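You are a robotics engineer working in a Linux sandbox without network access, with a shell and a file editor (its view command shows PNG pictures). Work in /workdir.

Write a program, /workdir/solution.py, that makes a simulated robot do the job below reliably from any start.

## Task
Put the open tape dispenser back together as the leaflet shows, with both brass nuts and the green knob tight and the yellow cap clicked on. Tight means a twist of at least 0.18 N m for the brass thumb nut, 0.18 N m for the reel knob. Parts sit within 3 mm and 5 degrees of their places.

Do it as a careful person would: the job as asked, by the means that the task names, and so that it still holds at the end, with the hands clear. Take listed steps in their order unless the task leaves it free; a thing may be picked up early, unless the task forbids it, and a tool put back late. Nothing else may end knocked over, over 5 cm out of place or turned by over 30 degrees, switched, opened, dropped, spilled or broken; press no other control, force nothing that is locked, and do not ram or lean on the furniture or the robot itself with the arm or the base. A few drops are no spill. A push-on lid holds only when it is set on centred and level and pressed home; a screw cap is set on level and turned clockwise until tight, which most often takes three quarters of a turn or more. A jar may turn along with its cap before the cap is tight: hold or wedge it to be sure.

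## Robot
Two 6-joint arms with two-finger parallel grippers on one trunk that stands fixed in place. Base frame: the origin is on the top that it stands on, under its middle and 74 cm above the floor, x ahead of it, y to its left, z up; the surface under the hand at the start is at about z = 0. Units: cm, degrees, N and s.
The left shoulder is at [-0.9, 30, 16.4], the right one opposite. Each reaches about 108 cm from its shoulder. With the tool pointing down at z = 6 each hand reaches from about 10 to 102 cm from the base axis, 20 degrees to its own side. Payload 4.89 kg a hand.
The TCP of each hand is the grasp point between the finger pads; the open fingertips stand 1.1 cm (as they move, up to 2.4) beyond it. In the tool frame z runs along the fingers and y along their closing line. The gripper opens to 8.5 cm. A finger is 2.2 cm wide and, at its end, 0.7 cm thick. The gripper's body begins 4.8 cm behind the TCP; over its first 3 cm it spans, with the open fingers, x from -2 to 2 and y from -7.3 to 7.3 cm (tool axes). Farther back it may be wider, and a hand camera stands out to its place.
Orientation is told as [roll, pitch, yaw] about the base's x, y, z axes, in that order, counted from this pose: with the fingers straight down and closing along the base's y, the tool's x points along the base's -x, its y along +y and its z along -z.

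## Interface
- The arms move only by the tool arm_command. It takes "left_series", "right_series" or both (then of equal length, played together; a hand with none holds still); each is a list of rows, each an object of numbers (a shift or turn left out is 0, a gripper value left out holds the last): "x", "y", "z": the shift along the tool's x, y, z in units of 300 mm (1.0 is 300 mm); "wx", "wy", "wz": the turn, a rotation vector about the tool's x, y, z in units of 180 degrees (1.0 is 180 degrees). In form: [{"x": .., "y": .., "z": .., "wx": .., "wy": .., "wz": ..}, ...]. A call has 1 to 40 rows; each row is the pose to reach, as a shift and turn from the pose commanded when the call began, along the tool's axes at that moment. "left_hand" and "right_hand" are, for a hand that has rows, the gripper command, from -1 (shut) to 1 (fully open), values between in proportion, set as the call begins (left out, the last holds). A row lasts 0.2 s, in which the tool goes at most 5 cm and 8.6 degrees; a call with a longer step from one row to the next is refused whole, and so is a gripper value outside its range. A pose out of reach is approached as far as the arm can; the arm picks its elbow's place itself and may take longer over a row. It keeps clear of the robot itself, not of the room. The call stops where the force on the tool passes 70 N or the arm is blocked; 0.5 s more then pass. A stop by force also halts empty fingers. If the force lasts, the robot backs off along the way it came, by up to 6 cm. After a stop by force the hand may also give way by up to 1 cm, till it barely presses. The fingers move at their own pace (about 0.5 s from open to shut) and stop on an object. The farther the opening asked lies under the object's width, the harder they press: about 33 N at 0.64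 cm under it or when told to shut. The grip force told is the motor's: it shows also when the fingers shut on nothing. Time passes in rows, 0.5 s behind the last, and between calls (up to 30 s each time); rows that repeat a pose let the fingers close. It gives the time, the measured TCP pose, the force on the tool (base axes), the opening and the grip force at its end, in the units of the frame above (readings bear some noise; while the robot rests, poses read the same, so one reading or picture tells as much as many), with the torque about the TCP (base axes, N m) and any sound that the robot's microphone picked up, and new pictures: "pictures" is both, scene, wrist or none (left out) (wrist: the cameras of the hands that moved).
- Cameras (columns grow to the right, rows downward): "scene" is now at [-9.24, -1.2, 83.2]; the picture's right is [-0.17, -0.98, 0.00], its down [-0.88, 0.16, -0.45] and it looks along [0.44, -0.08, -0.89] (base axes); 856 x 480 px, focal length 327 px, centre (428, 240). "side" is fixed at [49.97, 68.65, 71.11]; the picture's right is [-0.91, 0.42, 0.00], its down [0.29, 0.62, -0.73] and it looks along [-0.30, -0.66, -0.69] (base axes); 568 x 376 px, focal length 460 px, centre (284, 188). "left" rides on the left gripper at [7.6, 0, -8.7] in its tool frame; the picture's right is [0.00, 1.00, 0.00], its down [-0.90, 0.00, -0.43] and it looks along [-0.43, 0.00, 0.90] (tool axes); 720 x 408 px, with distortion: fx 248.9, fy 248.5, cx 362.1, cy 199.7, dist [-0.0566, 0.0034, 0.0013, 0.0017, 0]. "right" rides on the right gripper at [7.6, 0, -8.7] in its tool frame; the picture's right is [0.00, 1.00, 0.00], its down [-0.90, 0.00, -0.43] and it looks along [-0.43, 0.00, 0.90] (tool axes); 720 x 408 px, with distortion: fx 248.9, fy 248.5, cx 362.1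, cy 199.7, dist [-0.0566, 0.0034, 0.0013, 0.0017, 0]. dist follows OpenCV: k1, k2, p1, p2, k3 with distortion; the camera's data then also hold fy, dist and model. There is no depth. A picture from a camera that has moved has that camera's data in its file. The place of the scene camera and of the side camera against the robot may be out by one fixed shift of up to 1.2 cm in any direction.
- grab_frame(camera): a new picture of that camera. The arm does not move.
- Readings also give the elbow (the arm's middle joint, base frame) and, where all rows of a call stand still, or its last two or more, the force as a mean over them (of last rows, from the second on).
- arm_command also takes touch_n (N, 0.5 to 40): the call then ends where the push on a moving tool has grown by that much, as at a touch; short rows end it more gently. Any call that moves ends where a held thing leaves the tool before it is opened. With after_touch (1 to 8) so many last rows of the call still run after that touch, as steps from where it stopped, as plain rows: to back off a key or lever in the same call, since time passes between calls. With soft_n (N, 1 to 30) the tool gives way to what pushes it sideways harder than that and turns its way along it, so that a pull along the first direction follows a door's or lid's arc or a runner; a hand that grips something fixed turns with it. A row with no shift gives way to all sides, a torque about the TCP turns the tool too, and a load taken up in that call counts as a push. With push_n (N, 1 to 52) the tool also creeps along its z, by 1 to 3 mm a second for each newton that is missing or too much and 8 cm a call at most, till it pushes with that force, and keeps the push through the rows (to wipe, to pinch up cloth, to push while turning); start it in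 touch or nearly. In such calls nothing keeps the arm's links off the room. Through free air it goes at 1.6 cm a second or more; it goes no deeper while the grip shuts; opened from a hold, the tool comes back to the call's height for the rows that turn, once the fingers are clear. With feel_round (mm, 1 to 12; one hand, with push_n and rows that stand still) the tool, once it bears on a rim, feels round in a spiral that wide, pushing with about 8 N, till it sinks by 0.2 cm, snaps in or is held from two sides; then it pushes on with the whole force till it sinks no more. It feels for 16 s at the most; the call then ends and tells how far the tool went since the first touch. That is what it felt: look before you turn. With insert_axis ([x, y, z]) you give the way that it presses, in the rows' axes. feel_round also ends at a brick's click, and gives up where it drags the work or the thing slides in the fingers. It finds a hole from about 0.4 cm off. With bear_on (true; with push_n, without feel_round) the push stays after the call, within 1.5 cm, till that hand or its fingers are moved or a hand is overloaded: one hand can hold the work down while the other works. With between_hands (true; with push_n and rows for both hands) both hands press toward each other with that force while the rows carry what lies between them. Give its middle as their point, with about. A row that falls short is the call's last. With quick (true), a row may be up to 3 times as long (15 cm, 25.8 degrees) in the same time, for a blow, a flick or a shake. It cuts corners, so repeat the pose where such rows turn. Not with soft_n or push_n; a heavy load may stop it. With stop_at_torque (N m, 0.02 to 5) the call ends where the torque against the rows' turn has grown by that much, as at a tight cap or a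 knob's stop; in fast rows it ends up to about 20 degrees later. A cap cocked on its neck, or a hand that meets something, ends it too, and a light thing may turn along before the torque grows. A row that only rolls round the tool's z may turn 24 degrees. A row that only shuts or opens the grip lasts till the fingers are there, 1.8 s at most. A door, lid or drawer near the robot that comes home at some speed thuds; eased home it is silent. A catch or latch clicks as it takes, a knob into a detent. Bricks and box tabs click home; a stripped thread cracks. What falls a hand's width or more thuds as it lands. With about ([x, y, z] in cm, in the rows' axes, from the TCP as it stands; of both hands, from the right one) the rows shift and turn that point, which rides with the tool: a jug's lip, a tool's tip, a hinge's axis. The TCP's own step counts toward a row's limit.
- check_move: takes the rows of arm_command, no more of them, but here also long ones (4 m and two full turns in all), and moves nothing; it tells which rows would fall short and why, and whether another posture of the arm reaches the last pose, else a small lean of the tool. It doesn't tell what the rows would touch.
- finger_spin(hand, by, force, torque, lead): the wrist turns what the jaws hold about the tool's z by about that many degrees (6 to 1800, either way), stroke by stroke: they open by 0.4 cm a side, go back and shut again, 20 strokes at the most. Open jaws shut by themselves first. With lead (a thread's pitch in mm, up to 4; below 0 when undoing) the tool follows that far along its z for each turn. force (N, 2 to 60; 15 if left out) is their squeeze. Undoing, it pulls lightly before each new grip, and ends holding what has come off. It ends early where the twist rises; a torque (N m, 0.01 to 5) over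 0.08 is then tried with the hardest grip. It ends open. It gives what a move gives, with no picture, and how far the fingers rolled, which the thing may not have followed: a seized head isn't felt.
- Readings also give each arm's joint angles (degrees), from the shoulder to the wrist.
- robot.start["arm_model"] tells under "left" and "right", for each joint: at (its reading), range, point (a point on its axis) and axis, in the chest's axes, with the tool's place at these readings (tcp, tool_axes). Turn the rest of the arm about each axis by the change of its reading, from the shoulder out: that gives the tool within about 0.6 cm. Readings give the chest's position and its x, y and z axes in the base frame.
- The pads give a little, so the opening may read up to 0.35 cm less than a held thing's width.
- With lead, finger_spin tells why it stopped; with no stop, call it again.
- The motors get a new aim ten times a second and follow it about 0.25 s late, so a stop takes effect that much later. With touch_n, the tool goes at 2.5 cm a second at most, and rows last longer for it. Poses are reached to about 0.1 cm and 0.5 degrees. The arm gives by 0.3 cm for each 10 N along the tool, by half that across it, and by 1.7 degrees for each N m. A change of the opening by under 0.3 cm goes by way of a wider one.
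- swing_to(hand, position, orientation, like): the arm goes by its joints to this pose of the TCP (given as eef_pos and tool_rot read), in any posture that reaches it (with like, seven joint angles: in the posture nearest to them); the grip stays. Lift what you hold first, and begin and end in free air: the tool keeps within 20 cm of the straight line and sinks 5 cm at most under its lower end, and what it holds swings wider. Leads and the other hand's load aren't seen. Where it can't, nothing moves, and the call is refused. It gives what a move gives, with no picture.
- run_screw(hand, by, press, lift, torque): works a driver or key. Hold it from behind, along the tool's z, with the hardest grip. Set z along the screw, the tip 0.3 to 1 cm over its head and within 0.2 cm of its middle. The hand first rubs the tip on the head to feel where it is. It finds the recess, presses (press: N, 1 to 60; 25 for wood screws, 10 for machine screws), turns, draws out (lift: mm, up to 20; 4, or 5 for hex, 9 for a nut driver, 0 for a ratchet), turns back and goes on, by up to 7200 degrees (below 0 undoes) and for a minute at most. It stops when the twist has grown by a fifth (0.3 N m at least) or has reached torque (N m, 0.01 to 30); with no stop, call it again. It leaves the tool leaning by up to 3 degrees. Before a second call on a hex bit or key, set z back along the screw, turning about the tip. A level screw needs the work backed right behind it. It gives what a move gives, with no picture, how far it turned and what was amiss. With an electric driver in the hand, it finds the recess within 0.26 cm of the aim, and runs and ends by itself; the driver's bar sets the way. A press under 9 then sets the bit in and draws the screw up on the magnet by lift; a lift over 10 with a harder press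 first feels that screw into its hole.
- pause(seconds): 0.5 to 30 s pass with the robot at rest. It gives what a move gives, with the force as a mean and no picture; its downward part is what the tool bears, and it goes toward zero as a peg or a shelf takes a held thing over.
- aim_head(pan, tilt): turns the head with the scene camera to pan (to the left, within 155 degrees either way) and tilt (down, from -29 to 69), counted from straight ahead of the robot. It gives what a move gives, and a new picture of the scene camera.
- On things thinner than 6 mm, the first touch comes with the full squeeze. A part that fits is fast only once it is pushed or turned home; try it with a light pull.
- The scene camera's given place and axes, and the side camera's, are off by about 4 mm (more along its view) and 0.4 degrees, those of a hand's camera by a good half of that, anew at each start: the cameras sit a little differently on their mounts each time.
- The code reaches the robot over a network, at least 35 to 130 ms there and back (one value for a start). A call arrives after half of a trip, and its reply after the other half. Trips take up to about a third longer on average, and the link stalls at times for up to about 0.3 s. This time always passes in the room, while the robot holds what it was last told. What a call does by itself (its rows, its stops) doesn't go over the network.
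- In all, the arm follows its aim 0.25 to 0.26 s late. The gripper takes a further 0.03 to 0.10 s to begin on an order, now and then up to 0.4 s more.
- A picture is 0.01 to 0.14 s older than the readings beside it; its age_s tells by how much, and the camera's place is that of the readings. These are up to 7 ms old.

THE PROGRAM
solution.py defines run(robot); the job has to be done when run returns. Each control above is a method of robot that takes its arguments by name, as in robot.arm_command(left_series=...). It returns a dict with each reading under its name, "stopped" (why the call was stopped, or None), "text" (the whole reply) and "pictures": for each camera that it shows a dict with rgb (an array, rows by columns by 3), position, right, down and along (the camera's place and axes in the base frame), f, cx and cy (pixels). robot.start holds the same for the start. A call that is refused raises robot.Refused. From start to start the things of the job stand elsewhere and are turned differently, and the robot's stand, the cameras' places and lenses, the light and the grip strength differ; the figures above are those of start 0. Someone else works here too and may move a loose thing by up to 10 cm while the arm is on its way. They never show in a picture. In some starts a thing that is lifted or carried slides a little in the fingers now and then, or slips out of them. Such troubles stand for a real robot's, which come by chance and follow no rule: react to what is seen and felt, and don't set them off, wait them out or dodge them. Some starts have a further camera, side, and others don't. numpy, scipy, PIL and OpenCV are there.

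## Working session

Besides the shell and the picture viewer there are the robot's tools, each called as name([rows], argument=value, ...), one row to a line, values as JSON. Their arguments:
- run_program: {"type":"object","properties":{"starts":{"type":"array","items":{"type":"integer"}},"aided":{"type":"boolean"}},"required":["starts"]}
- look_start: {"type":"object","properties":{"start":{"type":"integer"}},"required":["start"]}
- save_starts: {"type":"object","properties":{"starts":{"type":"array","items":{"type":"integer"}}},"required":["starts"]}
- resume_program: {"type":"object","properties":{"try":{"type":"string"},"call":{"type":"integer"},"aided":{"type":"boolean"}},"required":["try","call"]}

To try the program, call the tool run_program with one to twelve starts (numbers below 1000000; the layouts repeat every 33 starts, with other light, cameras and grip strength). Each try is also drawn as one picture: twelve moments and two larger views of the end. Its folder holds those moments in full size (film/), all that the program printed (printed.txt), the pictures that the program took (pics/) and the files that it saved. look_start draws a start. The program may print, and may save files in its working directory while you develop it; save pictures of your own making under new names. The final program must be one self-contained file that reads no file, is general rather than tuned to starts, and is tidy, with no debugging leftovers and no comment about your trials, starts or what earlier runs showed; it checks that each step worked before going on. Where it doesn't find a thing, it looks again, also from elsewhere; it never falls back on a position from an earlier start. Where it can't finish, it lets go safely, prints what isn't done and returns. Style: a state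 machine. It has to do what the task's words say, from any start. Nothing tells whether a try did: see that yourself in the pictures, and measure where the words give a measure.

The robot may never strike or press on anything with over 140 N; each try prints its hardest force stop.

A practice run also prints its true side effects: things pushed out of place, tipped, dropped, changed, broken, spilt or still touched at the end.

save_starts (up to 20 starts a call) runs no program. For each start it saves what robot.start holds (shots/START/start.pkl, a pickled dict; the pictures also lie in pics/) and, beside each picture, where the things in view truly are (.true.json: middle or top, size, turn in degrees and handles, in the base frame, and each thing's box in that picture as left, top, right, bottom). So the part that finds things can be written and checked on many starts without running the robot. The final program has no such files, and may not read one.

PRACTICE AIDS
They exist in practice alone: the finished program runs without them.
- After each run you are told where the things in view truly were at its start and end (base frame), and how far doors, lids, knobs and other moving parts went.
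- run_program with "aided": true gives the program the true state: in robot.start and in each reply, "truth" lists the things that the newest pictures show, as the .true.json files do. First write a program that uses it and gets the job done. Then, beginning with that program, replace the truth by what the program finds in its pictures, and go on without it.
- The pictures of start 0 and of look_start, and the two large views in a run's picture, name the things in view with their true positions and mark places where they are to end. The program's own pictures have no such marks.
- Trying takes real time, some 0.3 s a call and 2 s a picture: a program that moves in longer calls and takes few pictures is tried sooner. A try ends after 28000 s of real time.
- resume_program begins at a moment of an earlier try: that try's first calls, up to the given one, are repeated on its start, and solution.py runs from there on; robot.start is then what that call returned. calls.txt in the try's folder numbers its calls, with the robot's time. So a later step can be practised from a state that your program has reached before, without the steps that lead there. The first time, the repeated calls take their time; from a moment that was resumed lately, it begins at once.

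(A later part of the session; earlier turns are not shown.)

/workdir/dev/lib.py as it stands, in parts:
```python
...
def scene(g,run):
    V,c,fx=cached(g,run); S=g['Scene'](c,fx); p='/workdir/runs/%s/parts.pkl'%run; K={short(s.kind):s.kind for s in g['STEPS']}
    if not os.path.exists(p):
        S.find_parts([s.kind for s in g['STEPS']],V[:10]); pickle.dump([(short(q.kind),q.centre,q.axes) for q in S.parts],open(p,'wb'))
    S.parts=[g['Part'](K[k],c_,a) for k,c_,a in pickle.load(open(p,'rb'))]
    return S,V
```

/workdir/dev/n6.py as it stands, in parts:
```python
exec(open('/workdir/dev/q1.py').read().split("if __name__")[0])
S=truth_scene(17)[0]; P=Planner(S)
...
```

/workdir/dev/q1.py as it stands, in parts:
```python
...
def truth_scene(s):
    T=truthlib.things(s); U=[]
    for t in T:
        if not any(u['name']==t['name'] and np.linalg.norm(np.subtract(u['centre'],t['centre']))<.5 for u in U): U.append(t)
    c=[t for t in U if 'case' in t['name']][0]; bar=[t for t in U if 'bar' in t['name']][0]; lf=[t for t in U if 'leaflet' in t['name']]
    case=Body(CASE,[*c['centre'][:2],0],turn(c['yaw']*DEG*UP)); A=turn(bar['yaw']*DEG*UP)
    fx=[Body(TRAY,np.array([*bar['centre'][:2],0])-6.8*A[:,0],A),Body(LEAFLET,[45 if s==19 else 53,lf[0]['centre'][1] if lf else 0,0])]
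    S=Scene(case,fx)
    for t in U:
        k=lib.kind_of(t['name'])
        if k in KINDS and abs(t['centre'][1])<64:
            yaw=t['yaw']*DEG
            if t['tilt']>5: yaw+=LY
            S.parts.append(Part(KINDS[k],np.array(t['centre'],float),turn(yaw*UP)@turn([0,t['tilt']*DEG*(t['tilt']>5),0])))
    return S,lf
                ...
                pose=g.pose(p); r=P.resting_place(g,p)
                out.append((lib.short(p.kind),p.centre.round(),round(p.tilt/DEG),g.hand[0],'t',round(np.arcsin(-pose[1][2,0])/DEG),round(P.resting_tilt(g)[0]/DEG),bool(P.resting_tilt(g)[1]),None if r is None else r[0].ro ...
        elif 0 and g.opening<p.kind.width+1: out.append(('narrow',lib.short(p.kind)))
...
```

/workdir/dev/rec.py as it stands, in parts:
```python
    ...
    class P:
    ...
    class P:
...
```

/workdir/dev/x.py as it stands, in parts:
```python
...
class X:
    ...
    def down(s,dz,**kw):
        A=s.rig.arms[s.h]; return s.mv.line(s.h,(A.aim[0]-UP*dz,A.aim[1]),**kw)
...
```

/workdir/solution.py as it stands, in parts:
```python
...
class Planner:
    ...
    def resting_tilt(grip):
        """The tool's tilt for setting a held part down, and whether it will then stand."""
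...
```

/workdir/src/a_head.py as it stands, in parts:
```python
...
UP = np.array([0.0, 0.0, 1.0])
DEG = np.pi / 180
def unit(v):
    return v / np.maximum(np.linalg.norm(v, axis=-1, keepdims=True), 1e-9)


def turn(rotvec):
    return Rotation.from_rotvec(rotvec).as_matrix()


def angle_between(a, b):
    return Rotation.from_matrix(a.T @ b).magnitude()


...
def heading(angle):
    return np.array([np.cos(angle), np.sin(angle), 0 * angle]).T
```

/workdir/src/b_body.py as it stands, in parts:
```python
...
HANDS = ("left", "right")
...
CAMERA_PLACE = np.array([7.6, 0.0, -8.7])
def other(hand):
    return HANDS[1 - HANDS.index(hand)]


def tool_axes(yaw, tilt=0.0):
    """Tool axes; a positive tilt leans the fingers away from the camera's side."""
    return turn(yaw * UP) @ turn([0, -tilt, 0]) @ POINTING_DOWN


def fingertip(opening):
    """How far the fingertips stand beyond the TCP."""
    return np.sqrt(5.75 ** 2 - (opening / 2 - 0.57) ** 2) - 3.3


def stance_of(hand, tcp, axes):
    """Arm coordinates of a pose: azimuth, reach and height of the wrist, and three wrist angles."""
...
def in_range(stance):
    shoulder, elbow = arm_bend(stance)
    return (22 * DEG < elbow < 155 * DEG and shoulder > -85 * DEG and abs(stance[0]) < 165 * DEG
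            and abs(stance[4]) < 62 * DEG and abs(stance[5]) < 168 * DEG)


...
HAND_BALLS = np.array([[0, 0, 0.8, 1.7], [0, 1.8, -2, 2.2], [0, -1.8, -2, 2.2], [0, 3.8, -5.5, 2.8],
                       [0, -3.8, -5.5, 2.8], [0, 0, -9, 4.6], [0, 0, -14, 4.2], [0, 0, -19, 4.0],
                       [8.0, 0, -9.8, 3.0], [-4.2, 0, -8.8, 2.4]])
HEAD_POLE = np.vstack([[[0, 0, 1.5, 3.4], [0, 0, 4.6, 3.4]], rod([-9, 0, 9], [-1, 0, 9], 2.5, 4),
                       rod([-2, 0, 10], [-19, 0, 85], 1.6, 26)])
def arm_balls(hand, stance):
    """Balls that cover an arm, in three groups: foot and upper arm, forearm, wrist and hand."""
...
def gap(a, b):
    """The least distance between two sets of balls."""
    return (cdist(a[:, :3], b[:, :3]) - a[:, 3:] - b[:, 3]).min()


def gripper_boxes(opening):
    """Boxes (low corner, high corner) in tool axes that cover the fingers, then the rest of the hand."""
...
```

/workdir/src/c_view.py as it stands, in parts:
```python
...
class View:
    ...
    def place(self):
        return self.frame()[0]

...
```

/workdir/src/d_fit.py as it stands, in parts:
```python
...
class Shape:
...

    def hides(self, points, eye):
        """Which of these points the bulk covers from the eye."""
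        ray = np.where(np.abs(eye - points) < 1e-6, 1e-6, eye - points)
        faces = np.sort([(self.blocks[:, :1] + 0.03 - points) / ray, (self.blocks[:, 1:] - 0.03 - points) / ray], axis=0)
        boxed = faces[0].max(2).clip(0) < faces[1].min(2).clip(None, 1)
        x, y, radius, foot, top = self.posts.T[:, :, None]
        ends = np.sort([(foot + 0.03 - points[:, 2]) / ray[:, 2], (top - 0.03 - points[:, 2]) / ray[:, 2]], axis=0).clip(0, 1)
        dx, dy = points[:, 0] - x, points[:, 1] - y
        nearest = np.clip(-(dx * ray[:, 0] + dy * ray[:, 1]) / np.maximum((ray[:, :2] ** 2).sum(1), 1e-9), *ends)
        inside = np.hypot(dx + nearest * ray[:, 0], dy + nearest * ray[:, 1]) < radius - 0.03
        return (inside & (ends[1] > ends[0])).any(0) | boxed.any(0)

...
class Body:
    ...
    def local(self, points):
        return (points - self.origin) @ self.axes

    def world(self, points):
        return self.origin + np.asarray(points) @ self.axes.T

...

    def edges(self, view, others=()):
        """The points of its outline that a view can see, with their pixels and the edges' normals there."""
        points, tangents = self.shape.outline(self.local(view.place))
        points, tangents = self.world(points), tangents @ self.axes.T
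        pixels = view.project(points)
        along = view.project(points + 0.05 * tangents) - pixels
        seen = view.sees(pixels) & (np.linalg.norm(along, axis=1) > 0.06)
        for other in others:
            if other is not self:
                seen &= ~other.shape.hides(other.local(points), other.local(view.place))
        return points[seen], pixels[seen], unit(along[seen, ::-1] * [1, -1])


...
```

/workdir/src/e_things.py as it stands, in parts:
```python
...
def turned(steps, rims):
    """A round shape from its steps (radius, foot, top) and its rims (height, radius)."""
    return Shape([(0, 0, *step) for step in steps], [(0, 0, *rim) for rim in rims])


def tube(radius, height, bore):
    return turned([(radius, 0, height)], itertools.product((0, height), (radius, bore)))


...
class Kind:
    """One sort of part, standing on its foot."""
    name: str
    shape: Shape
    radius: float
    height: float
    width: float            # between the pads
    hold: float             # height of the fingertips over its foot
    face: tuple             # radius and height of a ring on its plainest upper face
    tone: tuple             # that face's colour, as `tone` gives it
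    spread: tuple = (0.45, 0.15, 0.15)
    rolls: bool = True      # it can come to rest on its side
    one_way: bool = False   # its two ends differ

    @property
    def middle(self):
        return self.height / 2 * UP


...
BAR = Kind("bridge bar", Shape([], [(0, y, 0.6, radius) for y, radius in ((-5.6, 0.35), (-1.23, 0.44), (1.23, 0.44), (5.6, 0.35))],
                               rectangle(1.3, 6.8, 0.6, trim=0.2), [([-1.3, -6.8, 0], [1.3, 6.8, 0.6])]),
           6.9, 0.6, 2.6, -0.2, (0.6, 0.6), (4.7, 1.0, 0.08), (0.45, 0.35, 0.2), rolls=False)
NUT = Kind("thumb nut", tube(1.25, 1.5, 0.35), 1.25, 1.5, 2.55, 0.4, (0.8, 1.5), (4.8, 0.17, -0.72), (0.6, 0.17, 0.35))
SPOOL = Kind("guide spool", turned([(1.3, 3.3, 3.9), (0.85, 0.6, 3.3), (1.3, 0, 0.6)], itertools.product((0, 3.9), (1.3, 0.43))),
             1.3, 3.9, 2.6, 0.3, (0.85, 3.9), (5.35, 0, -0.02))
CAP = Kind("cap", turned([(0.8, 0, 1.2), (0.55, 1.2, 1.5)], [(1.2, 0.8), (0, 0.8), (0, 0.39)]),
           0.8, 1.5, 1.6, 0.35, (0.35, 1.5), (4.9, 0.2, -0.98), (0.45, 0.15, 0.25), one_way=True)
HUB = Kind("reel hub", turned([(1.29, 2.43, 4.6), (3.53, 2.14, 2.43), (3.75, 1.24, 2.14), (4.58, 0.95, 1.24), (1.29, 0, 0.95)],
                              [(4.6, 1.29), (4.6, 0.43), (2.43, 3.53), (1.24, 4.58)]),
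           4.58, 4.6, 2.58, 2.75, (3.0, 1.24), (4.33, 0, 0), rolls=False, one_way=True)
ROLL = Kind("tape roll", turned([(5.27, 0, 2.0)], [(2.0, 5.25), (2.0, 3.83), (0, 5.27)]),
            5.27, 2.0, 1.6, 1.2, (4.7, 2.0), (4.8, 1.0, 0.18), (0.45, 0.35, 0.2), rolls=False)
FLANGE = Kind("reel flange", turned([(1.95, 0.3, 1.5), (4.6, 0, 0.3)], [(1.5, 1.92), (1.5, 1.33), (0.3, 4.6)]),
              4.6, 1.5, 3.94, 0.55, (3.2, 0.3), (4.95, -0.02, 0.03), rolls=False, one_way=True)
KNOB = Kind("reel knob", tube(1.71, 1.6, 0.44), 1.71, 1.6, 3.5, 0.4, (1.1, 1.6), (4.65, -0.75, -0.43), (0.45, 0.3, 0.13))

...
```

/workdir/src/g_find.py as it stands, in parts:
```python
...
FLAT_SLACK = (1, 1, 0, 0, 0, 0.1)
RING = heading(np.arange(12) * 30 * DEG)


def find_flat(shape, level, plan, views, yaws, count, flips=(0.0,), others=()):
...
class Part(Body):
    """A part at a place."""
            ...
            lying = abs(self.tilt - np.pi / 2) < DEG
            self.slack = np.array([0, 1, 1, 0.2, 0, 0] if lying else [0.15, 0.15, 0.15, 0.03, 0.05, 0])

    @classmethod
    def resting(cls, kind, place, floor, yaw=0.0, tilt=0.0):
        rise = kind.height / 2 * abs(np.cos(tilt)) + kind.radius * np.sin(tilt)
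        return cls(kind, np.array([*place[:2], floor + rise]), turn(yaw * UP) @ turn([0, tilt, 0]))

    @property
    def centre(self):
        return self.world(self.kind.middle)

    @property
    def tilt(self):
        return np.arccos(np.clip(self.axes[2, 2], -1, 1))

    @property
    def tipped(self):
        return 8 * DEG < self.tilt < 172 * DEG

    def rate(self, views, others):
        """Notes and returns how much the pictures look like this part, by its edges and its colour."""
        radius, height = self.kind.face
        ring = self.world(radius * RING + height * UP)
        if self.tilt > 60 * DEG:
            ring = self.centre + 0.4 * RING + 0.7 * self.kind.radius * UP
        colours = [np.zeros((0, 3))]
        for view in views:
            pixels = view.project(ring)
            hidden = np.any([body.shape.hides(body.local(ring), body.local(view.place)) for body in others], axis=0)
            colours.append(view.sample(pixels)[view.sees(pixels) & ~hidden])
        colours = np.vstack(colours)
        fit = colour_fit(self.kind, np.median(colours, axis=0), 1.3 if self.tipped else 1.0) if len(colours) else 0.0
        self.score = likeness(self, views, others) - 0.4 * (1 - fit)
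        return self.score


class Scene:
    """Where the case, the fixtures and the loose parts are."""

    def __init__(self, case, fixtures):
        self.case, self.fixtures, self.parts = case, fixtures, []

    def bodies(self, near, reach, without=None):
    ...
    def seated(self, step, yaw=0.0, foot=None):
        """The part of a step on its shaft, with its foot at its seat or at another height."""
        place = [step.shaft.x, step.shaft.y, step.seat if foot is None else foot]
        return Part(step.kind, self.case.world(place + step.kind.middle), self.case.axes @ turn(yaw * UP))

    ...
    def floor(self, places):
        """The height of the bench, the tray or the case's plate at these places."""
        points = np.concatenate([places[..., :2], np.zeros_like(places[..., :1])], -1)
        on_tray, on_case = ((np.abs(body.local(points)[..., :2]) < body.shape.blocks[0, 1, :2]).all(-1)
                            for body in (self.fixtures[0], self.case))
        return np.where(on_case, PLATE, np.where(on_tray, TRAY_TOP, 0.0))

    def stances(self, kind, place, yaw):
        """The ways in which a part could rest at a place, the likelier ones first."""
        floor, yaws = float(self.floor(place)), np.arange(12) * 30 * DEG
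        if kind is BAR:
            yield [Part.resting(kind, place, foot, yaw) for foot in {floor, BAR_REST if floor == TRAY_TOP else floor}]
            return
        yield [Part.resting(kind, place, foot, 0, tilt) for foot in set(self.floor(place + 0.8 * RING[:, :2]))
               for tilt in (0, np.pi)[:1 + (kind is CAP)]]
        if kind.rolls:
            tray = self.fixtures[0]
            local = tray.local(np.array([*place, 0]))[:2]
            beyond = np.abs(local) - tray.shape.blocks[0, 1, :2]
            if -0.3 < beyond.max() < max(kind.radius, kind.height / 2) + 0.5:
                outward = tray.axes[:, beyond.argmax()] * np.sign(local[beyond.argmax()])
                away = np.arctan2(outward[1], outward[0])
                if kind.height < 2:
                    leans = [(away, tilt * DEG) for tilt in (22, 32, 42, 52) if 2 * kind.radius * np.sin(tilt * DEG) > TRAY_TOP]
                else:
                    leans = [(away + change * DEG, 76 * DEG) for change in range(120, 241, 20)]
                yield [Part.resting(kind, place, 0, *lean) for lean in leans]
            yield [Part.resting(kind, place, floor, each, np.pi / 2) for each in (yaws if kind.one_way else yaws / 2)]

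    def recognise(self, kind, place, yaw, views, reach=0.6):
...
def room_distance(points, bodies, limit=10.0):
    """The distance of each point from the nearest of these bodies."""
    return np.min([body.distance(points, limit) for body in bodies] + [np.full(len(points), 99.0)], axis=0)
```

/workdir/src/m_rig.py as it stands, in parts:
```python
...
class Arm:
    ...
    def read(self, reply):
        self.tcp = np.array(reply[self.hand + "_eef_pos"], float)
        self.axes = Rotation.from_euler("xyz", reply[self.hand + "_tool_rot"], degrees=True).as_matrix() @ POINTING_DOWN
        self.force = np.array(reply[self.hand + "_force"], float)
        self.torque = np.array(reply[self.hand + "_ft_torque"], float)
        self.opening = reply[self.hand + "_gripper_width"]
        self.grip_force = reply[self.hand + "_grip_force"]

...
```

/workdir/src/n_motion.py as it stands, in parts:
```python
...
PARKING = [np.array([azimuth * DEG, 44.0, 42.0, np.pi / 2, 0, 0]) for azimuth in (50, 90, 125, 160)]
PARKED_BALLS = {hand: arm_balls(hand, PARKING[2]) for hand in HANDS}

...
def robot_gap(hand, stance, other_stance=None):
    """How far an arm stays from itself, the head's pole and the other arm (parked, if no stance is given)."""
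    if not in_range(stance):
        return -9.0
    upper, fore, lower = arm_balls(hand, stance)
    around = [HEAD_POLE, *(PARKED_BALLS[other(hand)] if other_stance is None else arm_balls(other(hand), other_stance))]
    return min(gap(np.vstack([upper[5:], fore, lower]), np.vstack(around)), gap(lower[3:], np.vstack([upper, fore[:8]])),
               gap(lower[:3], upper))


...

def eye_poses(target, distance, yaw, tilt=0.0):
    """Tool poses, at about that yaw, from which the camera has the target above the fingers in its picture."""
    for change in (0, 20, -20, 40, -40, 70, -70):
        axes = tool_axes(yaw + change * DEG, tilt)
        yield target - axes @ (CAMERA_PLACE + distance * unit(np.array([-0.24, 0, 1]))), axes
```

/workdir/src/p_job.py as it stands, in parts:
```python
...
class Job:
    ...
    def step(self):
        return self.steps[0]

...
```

```bash
cd /workdir; cp -r src dev/src_026; python3 - <<'E'
import re
def sub(f,a,b,n=1):
    s=open(f).read(); assert s.count(a)>=1,(f,a); open(f,'w').write(s.replace(a,b,n))
f='src/e_things.py'
sub(f,'''    one_way: bool = False   # its two ends differ

    @property
    def middle(self):
        return self.height / 2 * UP
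''','''    one_way: bool = False   # it works only with the right end up
    band: tuple = None      # from and to which height the pads can hold it, if not all over

    @property
    def middle(self):
        return self.height / 2 * UP

    def rise(self, tilt):
        """The height of its middle over its lowest point when it is tilted."""
        radius, ends = self.shape.posts[:, 2:3], self.shape.posts[:, 3:]
        return np.max(radius * np.sin(tilt) + (self.height / 2 - ends) * np.cos(tilt), initial=self.height / 2 * abs(np.cos(tilt)))
''')
sub(f,'''NUT = Kind("thumb nut", tube(1.25, 1.5, 0.35), 1.25, 1.5, 2.55, 0.4, (0.8, 1.5), (4.8, 0.17, -0.72), (0.6, 0.17, 0.35))''',
'''NUT = Kind("thumb nut", turned([(0.68, 0, 0.6), (1.25, 0.6, 1.5)], [(1.5, 1.25), (1.5, 0.35), (0.6, 1.25), (0, 0.68), (0, 0.35)]),
           1.25, 1.5, 2.55, 0.45, (0.8, 1.5), (4.8, 0.17, -0.72), (0.6, 0.17, 0.35), one_way=True, band=(0.6, 1.5))''')
sub(f,'''(0.45, 0.15, 0.25), one_way=True)''','''(0.45, 0.15, 0.25), one_way=True, band=(0, 1.2))''')
sub(f,'''(4.33, 0, 0), rolls=False, one_way=True)''','''(4.33, 0, 0), rolls=False, one_way=True, band=(2.43, 4.6))''')
sub(f,'''(4.95, -0.02, 0.03), rolls=False, one_way=True)''','''(4.95, -0.02, 0.03), rolls=False, one_way=True, band=(0.3, 1.5))''')
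sub(f,'''(4.65, -0.75, -0.43), (0.45, 0.3, 0.13))''','''(4.65, -0.75, -0.43), (0.45, 0.3, 0.13),
            one_way=True)''')
sub(f,'''turned([(1.3, 3.3, 3.9), (0.85, 0.6, 3.3), (1.3, 0, 0.6)]''','''turned([(1.3, 0, 0.6), (0.85, 0.6, 3.3), (1.3, 3.3, 3.9)]''')
sub(f,'''turned([(1.29, 2.43, 4.6), (3.53, 2.14, 2.43), (3.75, 1.24, 2.14), (4.58, 0.95, 1.24), (1.29, 0, 0.95)],''','''turned([(1.29, 0, 0.95), (4.58, 0.95, 1.24), (3.75, 1.24, 2.14), (3.53, 2.14, 2.43), (1.29, 2.43, 4.6)],''')
sub(f,'''turned([(1.95, 0.3, 1.5), (4.6, 0, 0.3)]''','''turned([(4.6, 0, 0.3), (1.95, 0.3, 1.5)]''')
sub(f,'''"""A round shape from its steps (radius, foot, top) and its rims (height, radius)."""''','''"""A round shape from its steps (radius, foot, top), the lowest first, and its rims (height, radius)."""''')

f='src/g_find.py'
sub(f,'''        rise = kind.height / 2 * abs(np.cos(tilt)) + kind.radius * np.sin(tilt)
        return cls(kind, np.array([*place[:2], floor + rise]), turn(yaw * UP) @ turn([0, tilt, 0]))
''','''        return cls(kind, np.array([*place[:2], floor + kind.rise(tilt)]), turn(yaw * UP) @ turn([0, tilt, 0]))

    def reversed(self):
        return Part(self.kind, self.centre, self.axes * [-1, 1, -1])
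''')
sub(f,'''    @property
    def tipped(self):
        return 8 * DEG < self.tilt < 172 * DEG
''','''    @property
    def upright(self):
        return self.tilt < 8 * DEG

    @property
    def tipped(self):
        return 8 * DEG < self.tilt < 172 * DEG

    @property
    def lengthwise(self):
        return self.axes[:, 1 if self.kind is BAR else 2]
''')
sub(f,'''        if self.tilt > 60 * DEG:
            ring = self.centre + 0.4 * RING + 0.7 * self.kind.radius * UP
''','''        if self.tilt > 120 * DEG:
            ring = self.world(0.7 * self.kind.radius * RING)
        elif self.tilt > 60 * DEG:
            ring = self.centre + 0.4 * RING + 0.7 * self.kind.radius * UP
''')
sub(f,'''    def __init__(self, case, fixtures):
        self.case, self.fixtures, self.parts = case, fixtures, []
''','''    def __init__(self):
        self.case, self.fixtures, self.parts = None, [], []

    def replace(self, old, *new):
        self.parts = [part for part in self.parts if part is not old] + list(new)
''')
sub(f,'''               for tilt in (0, np.pi)[:1 + (kind is CAP)]]''','''               for tilt in (0, np.pi)[:1 + (kind in (NUT, CAP))]]''')
sub(f,'''            yield [Part.resting(kind, place, floor, each, np.pi / 2) for each in (yaws if kind.one_way else yaws / 2)]
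''','''            yield [Part.resting(kind, place, floor, each, np.pi / 2) for each in (yaws if kind in (NUT, CAP) else yaws / 2)]
            if kind is NUT:
                yield [Part.resting(kind, place, floor, each, NUT_ON_ITS_EDGE) for each in yaws]
''')
sub(f,'''RING = heading(np.arange(12) * 30 * DEG)
''','''RING = heading(np.arange(12) * 30 * DEG)
NUT_ON_ITS_EDGE = 46 * DEG
''')

f='src/n_motion.py'
sub(f,'''PARKED_BALLS = {hand: arm_balls(hand, PARKING[2]) for hand in HANDS}''','''PARKED_BALLS = {hand: [np.vstack(arm_balls(hand, stance)) for stance in PARKING[2:]] for hand in HANDS}''')
sub(f,'''    around = [HEAD_POLE, *(PARKED_BALLS[other(hand)] if other_stance is None else arm_balls(other(hand), other_stance))]
    return min(gap(np.vstack([upper[5:], fore, lower]), np.vstack(around)), gap(lower[3:], np.vstack([upper, fore[:8]])),
               gap(lower[:3], upper))
''','''    moving = np.vstack([upper[5:], fore, lower])
    parked = PARKED_BALLS[other(hand)] if other_stance is None else [np.vstack(arm_balls(other(hand), other_stance))]
    return min(max(gap(moving, balls) for balls in parked), gap(moving, HEAD_POLE),
               gap(lower[3:], np.vstack([upper, fore[:8]])), gap(lower[:3], upper))
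''')
s=open(f).read(); i=s.index('def eye_poses')
s=s[:i]+'''def eye_poses(target, distance, yaw, tilt):
    """Tool poses from which the camera has the target above the fingers: the one asked for, then ever less like it."""
    changes = itertools.product((0, 7, 14), (0, 20, -20, 40, -40, 70, -70), (0, 25, -25))
    for farther, swing, lean in sorted(changes, key=lambda change: np.abs(change) @ [1 / 4, 1 / 40, 1 / 13]):
        axes = tool_axes(yaw + swing * DEG, tilt + lean * DEG)
        yield target - axes @ (CAMERA_PLACE + (distance + farther) * unit(np.array([-0.24, 0, 1]))), axes


def in_sight(point, pose, bodies):
    """Whether the hand's camera, with the tool at this pose, sees a point past these bodies."""
    eye = pose[0] + pose[1] @ CAMERA_PLACE
    return not any(body.hides(point[None], eye)[0] for body in bodies)
'''
open(f,'w').write(s)

f='src/d_fit.py'
sub(f,'''    def edges(self, view, others=()):''','''    def hides(self, points, eye):
        return self.shape.hides(self.local(points), self.local(eye))

    def edges(self, view, others=()):''')
sub(f,'''~other.shape.hides(other.local(points), other.local(view.place))''','''~other.hides(points, view.place)''')
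sub('src/g_find.py','''body.shape.hides(body.local(ring), body.local(view.place))''','''body.hides(ring, view.place)''')
E
cat > src/o_plan.py <<'E'


# ---------------------------------------------------------------- choosing grips

YAWS = np.arange(0, 360, 15) * DEG
TILTS = np.array([0, 12, -12, 24, -24, 32, -32, 39, -40, -46, -52]) * DEG
SKEWS = np.array([0, 15, -15, 30, -30]) * DEG
PLAYS = (1.4, 0.8, 0.5)
FINGER_HALF_WIDTH = 1.1
ROLL_WALL = 4.55
LEAST_GAP = 2.5
MOST_ROOM, MOST_HOLD, SIGHT = 4.0, 4.5, 1.5
SPOTS = np.array([(x, y, 0.4) for x in range(16, 48, 2) for y in range(-50, 51, 2) if np.hypot(x - 6, abs(y) - 42) > 30])


@functools.lru_cache(maxsize=None)
def hand_clouds(opening):
    """Points, in tool axes, on the faces of the fingers' ends, and on those of the rest of the hand."""
    clouds = [], []
    for low, high in gripper_boxes(opening):
        is_end = high[2] > fingertip(opening) - 2
        counts = ((high - low) / (0.45 if is_end else 1.3)).astype(int) + 2
        grid = np.stack(np.meshgrid(*map(np.linspace, low, high, counts)), -1)
        clouds[not is_end].append(grid[((grid == low) | (grid == high)).any(-1) & (grid[..., 2] > -14)])
    return np.vstack(clouds[0]), np.vstack(clouds[1])


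def room(hand, pose, opening, bodies):
    """How much room a hand has at a pose, up to MOST_ROOM; minus infinity where it does not fit."""
    ends, rest = (pose[0] + cloud @ pose[1].T for cloud in hand_clouds(round(opening, 1)))
    least = room_distance(ends + 0.45 * UP, bodies, 1).min()
    if least < 0.15 or room_distance(ends, bodies, 0).min() < -0.1:
        return -np.inf
    arm = np.vstack(arm_balls(hand, stance_of(hand, *pose))[1:])[:-len(HAND_BALLS)]
    least = min(least, room_distance(rest, bodies, 2).min() / 1.5, rest[:, 2].min() / 1.5,
                (np.minimum(room_distance(arm[:, :3], bodies), arm[:, 2]) - arm[:, 3]).min() / 2)
    return 5 * min(least, 0.6) + min(least, 1.0) if least > 0.15 else -np.inf


def best_of(options, rate, most):
    """Of (worth, option) pairs, the best sum of worth and merit, with its outcome.

    `rate` gives an option's merit, which never exceeds `most`, and its outcome.
    """
    best = (-np.inf, None)
    for worth, option in sorted(options, key=lambda pair: -pair[0]):
        if worth + most <= best[0]:
            break
        merit, outcome = rate(option)
        if worth + merit > best[0]:
            best = (worth + merit, outcome)
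    return best


class Grip:
    """How a hand holds a part: the tool's pose in the part's frame, and the opening that frees it."""

    def __init__(self, hand, part, pose, opening):
        self.hand, self.kind, self.opening = hand, part.kind, opening
        self.tcp, self.axes = part.local(pose[0]), part.axes.T @ pose[1]

    def pose(self, part):
        """Where the tool is when the part is there."""
        return part.world(self.tcp), part.axes @ self.axes

    def part(self, tcp, axes):
        """Where the part is when the tool is there."""
        return Part(self.kind, tcp + axes @ self.axes.T @ (self.kind.middle - self.tcp), axes @ self.axes.T)

    def hover(self, part):
        """The pose over the grip from which the hand measures the part's place."""
        tcp, axes = self.pose(part)
        return np.array([*tcp[:2], max(part.centre[2] + part.kind.height / 2 + 4.6, 7.9)]), axes

    def resting_tilts(self):
        """The tool's tilt for setting the part down as near upright as can be, and the part's tilt afterwards."""
        kind = self.kind
        up = self.axes[2] if kind.one_way else -self.axes[2] * np.sign(self.axes[2, 2])
        slant = np.arctan2(-up[0], -up[2])
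        if not kind.rolls:
            return slant, 0.0
        rights_itself = max(0.8 * (np.arctan2(kind.shape.posts[0, 2], kind.height / 2) - 25 * DEG), 0)
        ways = [(max(abs(slant) - rights_itself, min(abs(slant), 25 * DEG)), 0.0), (abs(slant) - np.pi / 2, np.pi / 2),
                (abs(slant) - np.pi, np.pi)]
        return next((np.sign(slant) * tilt, rest) for tilt, rest in ways if -53 * DEG < np.sign(slant) * tilt < 41 * DEG)


class Planner:
    """Chooses how to take a part, and how to hold it over its shaft or set it down."""

    def __init__(self, scene):
        self.scene = scene
        self.failures = []      # hands and poses that did not work out

    def ease(self, hand, pose):
        """How easily an arm takes a pose; minus infinity if it cannot."""
        stance = stance_of(hand, *pose)
        if not in_range(stance) or any(hand == that and np.linalg.norm(pose[0] - tcp) < 3 and angle_between(pose[1], axes) < 14 * DEG
                                       for that, (tcp, axes) in self.failures):
            return -np.inf
        clear = min(robot_gap(hand, stance + [0, 0, rise, 0, 0, 0]) for rise in (0, 7, 14))
        return min(clear, 4) - 4 - 0.3 * abs(stance[5]) - 0.02 * stance[1] if clear > LEAST_GAP else -np.inf

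    def grip_yaws(self, part, skews=(0.0,)):
        """The tool's yaws at which the pads lie flat on a part, or turn it by these angles as they shut."""
        if part.tipped or part.kind is BAR:
            return np.add.outer([0, np.pi], skews if part.tipped else 0).ravel() + np.arctan2(*part.lengthwise[1::-1])
        return YAWS + np.arctan2(*self.scene.case.axes[1::-1, 0])

    def grips(self, hand, part, axes, offsets=(0.0,), rises=(0.0,)):
        """The grips with these tool axes, each with how well it holds, up to MOST_HOLD."""
        kind = part.kind
        low, high = kind.band or (0, kind.height)
        line = part.world(np.linspace(low, high, 21)[:, None] * UP) + (kind is ROLL) * ROLL_WALL * axes[:, 1]
        lowest = max(float(self.scene.floor(part.centre)) + 0.15, part.origin[2] + kind.hold if part.upright else
                     max(line[:, 2].mean() - 1.0, part.centre[2] - kind.rise(part.tilt) + 0.15))
        skew = abs(part.lengthwise @ axes[:, 1])
        for offset, rise in itertools.product(offsets, rises):
            middle = line[line[:, 2] >= min(lowest, line[:, 2].max())].mean(0) + offset * axes[:, 0]
            tip = middle + axes[:, 2] * (lowest + rise + FINGER_HALF_WIDTH * abs(axes[2, 0]) - middle[2]) / axes[2, 2]
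            across, _, along = ((line - tip) @ axes).T
            contact = (high - low) * np.mean((np.abs(across) < FINGER_HALF_WIDTH) & (along < 0))
            for play in PLAYS if contact > 0.3 else ():
                yield (2 * min(contact, 1.2) + 1.5 * play - 1.5 * offset ** 2 - 0.3 * rise - 4 * skew,
                       Grip(hand, part, (tip - fingertip(kind.width) * axes[:, 2], axes), kind.width + play + 3.2 * skew))

    def best_grip(self, part, hands, yaws, tilts, offsets=(0.0,), rises=(0.0,)):
        """The merit and the best of these grips that leaves room and sight, and lets the part be set down well."""
        bodies, options = self.scene.bodies(part.centre, 16, part), []
        for hand, yaw, tilt in itertools.product(hands, yaws, tilts):
            axes = tool_axes(yaw, tilt)
            grip = Grip(hand, part, (part.centre - 2 * axes[:, 2], axes), 0)
            end_tilt, rest = grip.resting_tilts()
            sight = in_sight(part.centre + part.kind.rise(part.tilt) * UP, grip.hover(part), [self.scene.case])
            options.append((self.ease(hand, grip.pose(part)) + SIGHT * sight - 4 * rest - abs(tilt) - abs(end_tilt), (hand, axes)))

        def rate(grip):
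            pose = grip.pose(part)
            merit = room(grip.hand, pose, grip.opening, bodies)
            return (merit if merit > -np.inf and self.ease(grip.hand, pose) > -np.inf else -np.inf), grip
        return best_of(options, lambda option: best_of(self.grips(option[0], part, option[1], offsets, rises), rate, MOST_ROOM),
                       MOST_HOLD + MOST_ROOM)

    def straight_grip(self, part, step):
        """The best grip from straight above with which an upright part can go on its shaft, or None."""
        options = [self.best_grip(part, [hand], self.grip_yaws(part), [0.0]) for hand in HANDS if part.upright]
        return best_of(options, lambda grip: (self.seating(grip, step)[0], grip), MOST_ROOM)[1]

    def any_grip(self, part):
        """The best grip, at any tilt, with which a part can be brought to a free spot, standing if possible; or None."""
        return self.best_grip(part, HANDS, self.grip_yaws(part, SKEWS), TILTS, (0, 0.4, -0.4, 0.75, -0.75), (0, 0.3, 0.9))[1]

    def seating(self, grip, step):
        """The merit and the turn against the case with which a held part best goes on its shaft."""
        bodies, options = [self.scene.case, *self.scene.fixtures[1:]], []
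        for yaw in (0, np.pi) if step.kind is BAR else YAWS - np.arctan2(grip.axes[1, 0], grip.axes[0, 0]):
            pose = grip.pose(self.scene.seated(step, yaw))
            room_to_spin = -abs(stance_of(grip.hand, *pose)[5] - 30 * DEG) if step.pitch_mm else 0
            options.append((self.ease(grip.hand, pose) + room_to_spin, (pose, yaw)))
        return best_of(options, lambda option: (room(grip.hand, option[0], grip.opening, bodies), option[1]), MOST_ROOM)

    def resting_place(self, grip, part):
        """The tool's pose for setting a held part down on a free spot of the bench, or None."""
        kind, tilt, options = grip.kind, grip.resting_tilts()[0], []
        bodies = self.scene.bodies(part.centre, np.inf, part)
        worths = np.minimum(room_distance(SPOTS, bodies) - kind.radius, 7) - np.linalg.norm(SPOTS - part.centre, axis=1) / 15
        for index, yaw in itertools.product(np.argsort(-worths)[:40:5], YAWS[::2]):
            axes = tool_axes(yaw, tilt)
            held = grip.part(np.zeros(3), axes)
            tcp = Part.resting(kind, SPOTS[index], 0, 0, held.tilt * kind.rolls).centre - held.centre
            tcp[2] = max(tcp[2], 0.1 - (hand_clouds(kind.width)[0] @ axes[2]).min())
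            options.append((worths[index] + self.ease(grip.hand, (tcp, axes)), (tcp, axes)))
        return best_of(options, lambda pose: (room(grip.hand, pose, grip.opening, bodies), pose), MOST_ROOM)[1]
E
python3 - <<'E'
def sub(f,a,b,n=1):
    s=open(f).read(); assert s.count(a)>=1,(f,a); open(f,'w').write(s.replace(a,b,n))
sub('/workdir/dev/q1.py','S=Scene(case,fx)','S=Scene(); S.case,S.fixtures=case,fx')
sub('/workdir/dev/q1.py','round(P.resting_tilt(g)[0]/DEG),bool(P.resting_tilt(g)[1])','round(g.resting_tilts()[0]/DEG),round(g.resting_tilts()[1]/DEG),"g%.1f"%robot_gap(g.hand,stance_of(g.hand,*pose))')
sub('/workdir/dev/lib.py',"S=g['Scene'](c,fx);","S=g['Scene'](); S.case,S.fixtures=c,fx;")
E
(python3 dev/q1.py $(seq 0 16) > /tmp/qa.txt 2>&1 &  python3 dev/q1.py $(seq 17 32) > /tmp/qb.txt 2>&1; wait); cat /tmp/qa.txt /tmp/qb.txt | sed 's/\. */ /g; s/  */ /g' | cut -c1-420
```

```text
0 13 [(feed, ([45 , 2 , 1 ]), 90, l, t, 32, -48, 0, g13 5, ([36 , 36 , 3 ]))]
1 7 [(bush, ([ 6 , 29 , 0 ]), 0, r, t, 24, 24, 0, g4 1, ([16 , 1 , 3 ])), (feed, ([16 , 54 , 2 ]), 0, l, t, -32, -25, 0, g4 3, ([16 , 1 , 4 ]))]
2 7 []
3 9 [(pinch, ([36 , 48 , 1 ]), 90, l, t, -40, 39, 0, g13 1, ([35 , 51 , 4 ])), (feed, ([30 , 44 , 2 ]), 0, l, t, -12, -12, 0, g5 1, ([36 , 50 , 4 ]))]
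4 6 [(flange, ([ 27 , -48 , 1 ]), 0, r, t, -12, -12, 0, g3 9, ([ 36 , -48 , 3 ]))]
5 8 [NOTRUTH bush, (feed, ([18 , 45 , 2 ]), 0, l, t, -40, -30, 0, g3 4, ([19 , 14 , 4 ]))]
6 25 [NOTRUTH bush, (cap, ([ 32 , -18 , 1 ]), 0, r, t, 12, 12, 0, g8 2, ([ 30 , -22 , 3 ])), (flange, ([ 9 , -30 , 1 ]), 0, l, t, 24, 24, 0, g3 6, ([ 34 , -30 , 3 ]))]
7 7 [NOTRUTH cap, (knob, ([ 25 , -45 , 1 ]), 0, r, t, -24, -24, 0, g4 3, ([ 36 , -46 , 3 ]))]
8 6 [NOTRUTH nut]
9 12 [(bush, ([44 , 38 , 1 ]), 41, l, t, -12, 25, 0, g15 1, ([45 , 50 , 3 ]))]
10 17 [(sleeve, ([ 8 , 28 , 2 ]), 0, r, t, 24, 24, 0, g5 1, ([16 , 9 , 4 ])), (spool, ([24 , 16 , 2 ]), 0, l, t, 12, 12, 0, g8 0, ([18 , 8 , 3 ]))]
11 6 [(nut, ([23 , 49 , 1 ]), 0, l, t, -24, -24, 0, g3 7, ([16 , 12 , 3 ]))]
12 6 [(flange, ([ 19 , -52 , 1 ]), 0, r, t, -32, -32, 0, g3 8, ([ 36 , -51 , 3 ]))]
13 6 [(flange, ([ 32 , -42 , 1 ]), 0, r, t, -12, -12, 0, g7 6, ([ 36 , -40 , 3 ]))]
14 5 [NOTRUTH bush, (pinch, ([32 , 42 , 2 ]), 0, l, t, -12, -12, 0, g6 9, ([36 , 48 , 4 ]))]
15 7 [(flange, ([ 31 , -50 , 1 ]), 0, r, t, -12, -12, 0, g8 0, ([ 36 , -50 , 3 ]))]
16 8 []
17 34 [(bush, ([27 , 54 , 1 ]), 0, l, t, -12, -12, 0, g5 0, ([16 , -4 , 3 ])), (sleeve, ([22 , 45 , 1 ]), 90, r, t, 39, -51, 0, g3 2, ([18 , -5 , 4 ])), (sleeve, ([31 , 27 , 1 ]), 90, l, t, -52, 38, 0, g15 3, ([23 , -6 , 4 ])), (flange, ([ 54 , -17 , 1 ]), 0, r, t, 32, 32, 0, g11 5, ([ 39 , -18 , 3 ]))]
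18 9 [(bush, ([16 , 35 , 0 ]), 0, l, t, -46, -25, 0, g3 4, ([16 , 12 , 3 ])), (feed, ([18 , 44 , 2 ]), 0, l, t, -40, -30, 0, g3 9, ([36 , 51 , 4 ])), (sleeve, ([29 , 42 , 1 ]), 90, l, t, -52, 38, 0, g12 4, ([36 , 46 , 4 ]))]
19 6 [NOTRUTH cap]
20 6 [(spool, ([ 19 , -38 , 2 ]), 0, r, t, -40, -33, 0, g3 5, ([ 36 , -50 , 3 ])), NOTRUTH cap]
21 7 [(sleeve, ([38 , 37 , 1 ]), 90, l, t, -52, 38, 0, g13 9, ([38 , 42 , 4 ]))]
22 5 [NOTRUTH bush]
23 28 [(nut, ([47 , -9 , 1 ]), 0, r, t, -12, -12, 0, g15 3, ([16 , -4 , 3 ])), (flange, ([ 17 , -57 , 1 ]), 0, r, t, -24, -24, 0, g3 7, ([ 36 , -50 , 3 ]))]
24 7 [(sleeve, ([33 , 42 , 2 ]), 0, l, t, -12, -12, 0, g8 2, ([36 , 44 , 4 ])), (cap, ([ 29 , -45 , 1 ]), 0, r, t, -12, -12, 0, g4 7, ([ 36 , -44 , 3 ]))]
25 30 [(nut, ([24 , -3 , 1 ]), 0, r, t, 12, 12, 0, g9 9, ([18 , -2 , 3 ])), (flange, ([ 21 , -48 , 1 ]), 0, r, t, -32, -32, 0, g4 1, ([ 36 , -49 , 3 ]))]
26 12 [(bush, ([40 , 9 , 1 ]), 43, r, t, 12, 25, 0, g14 5, ([15 , 7 , 3 ]))]
27 5 [NOTRUTH bush]
28 7 [NOTRUTH bush, (knob, ([ 18 , -37 , 1 ]), 0, r, t, -40, -25, 0, g3 3, ([ 34 , -30 , 3 ]))]
29 23 [(bush, ([35 , 26 , 0 ]), 0, l, t, -32, -25, 0, g15 3, ([43 , 26 , 3 ])), (pinch, ([12 , 30 , 2 ]), 0, r, t, 12, 12, 0, g3 7, ([42 , 30 , 4 ])), (sleeve, ([16 , 48 , 2 ]), 0, l, t, -46, -46, 0, g3 6, ([39 , 51 , 4 ]))]
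30 16 [(bush, ([44 , 17 , 1 ]), 43, l, t, -12, 25, 0, g15 2, ([45 , 42 , 3 ])), (feed, ([12 , 31 , 2 ]), 0, l, t, -46, -36, 0, g3 8, ([17 , 13 , 4 ]))]
31 8 [(bush, ([19 , 40 , 0 ]), 0, l, t, -40, -25, 0, g3 9, ([36 , 44 , 3 ])), (knob, ([ 7 , -6 , 1 ]), 0, r, t, 12, 12, 0, g3 9, ([ 38 , -28 , 3 ]))]
32 8 [(nut, ([19 , 39 , 1 ]), 0, l, t, -40, -26, 0, g4 0, ([20 , 12 , 3 ]))]
```

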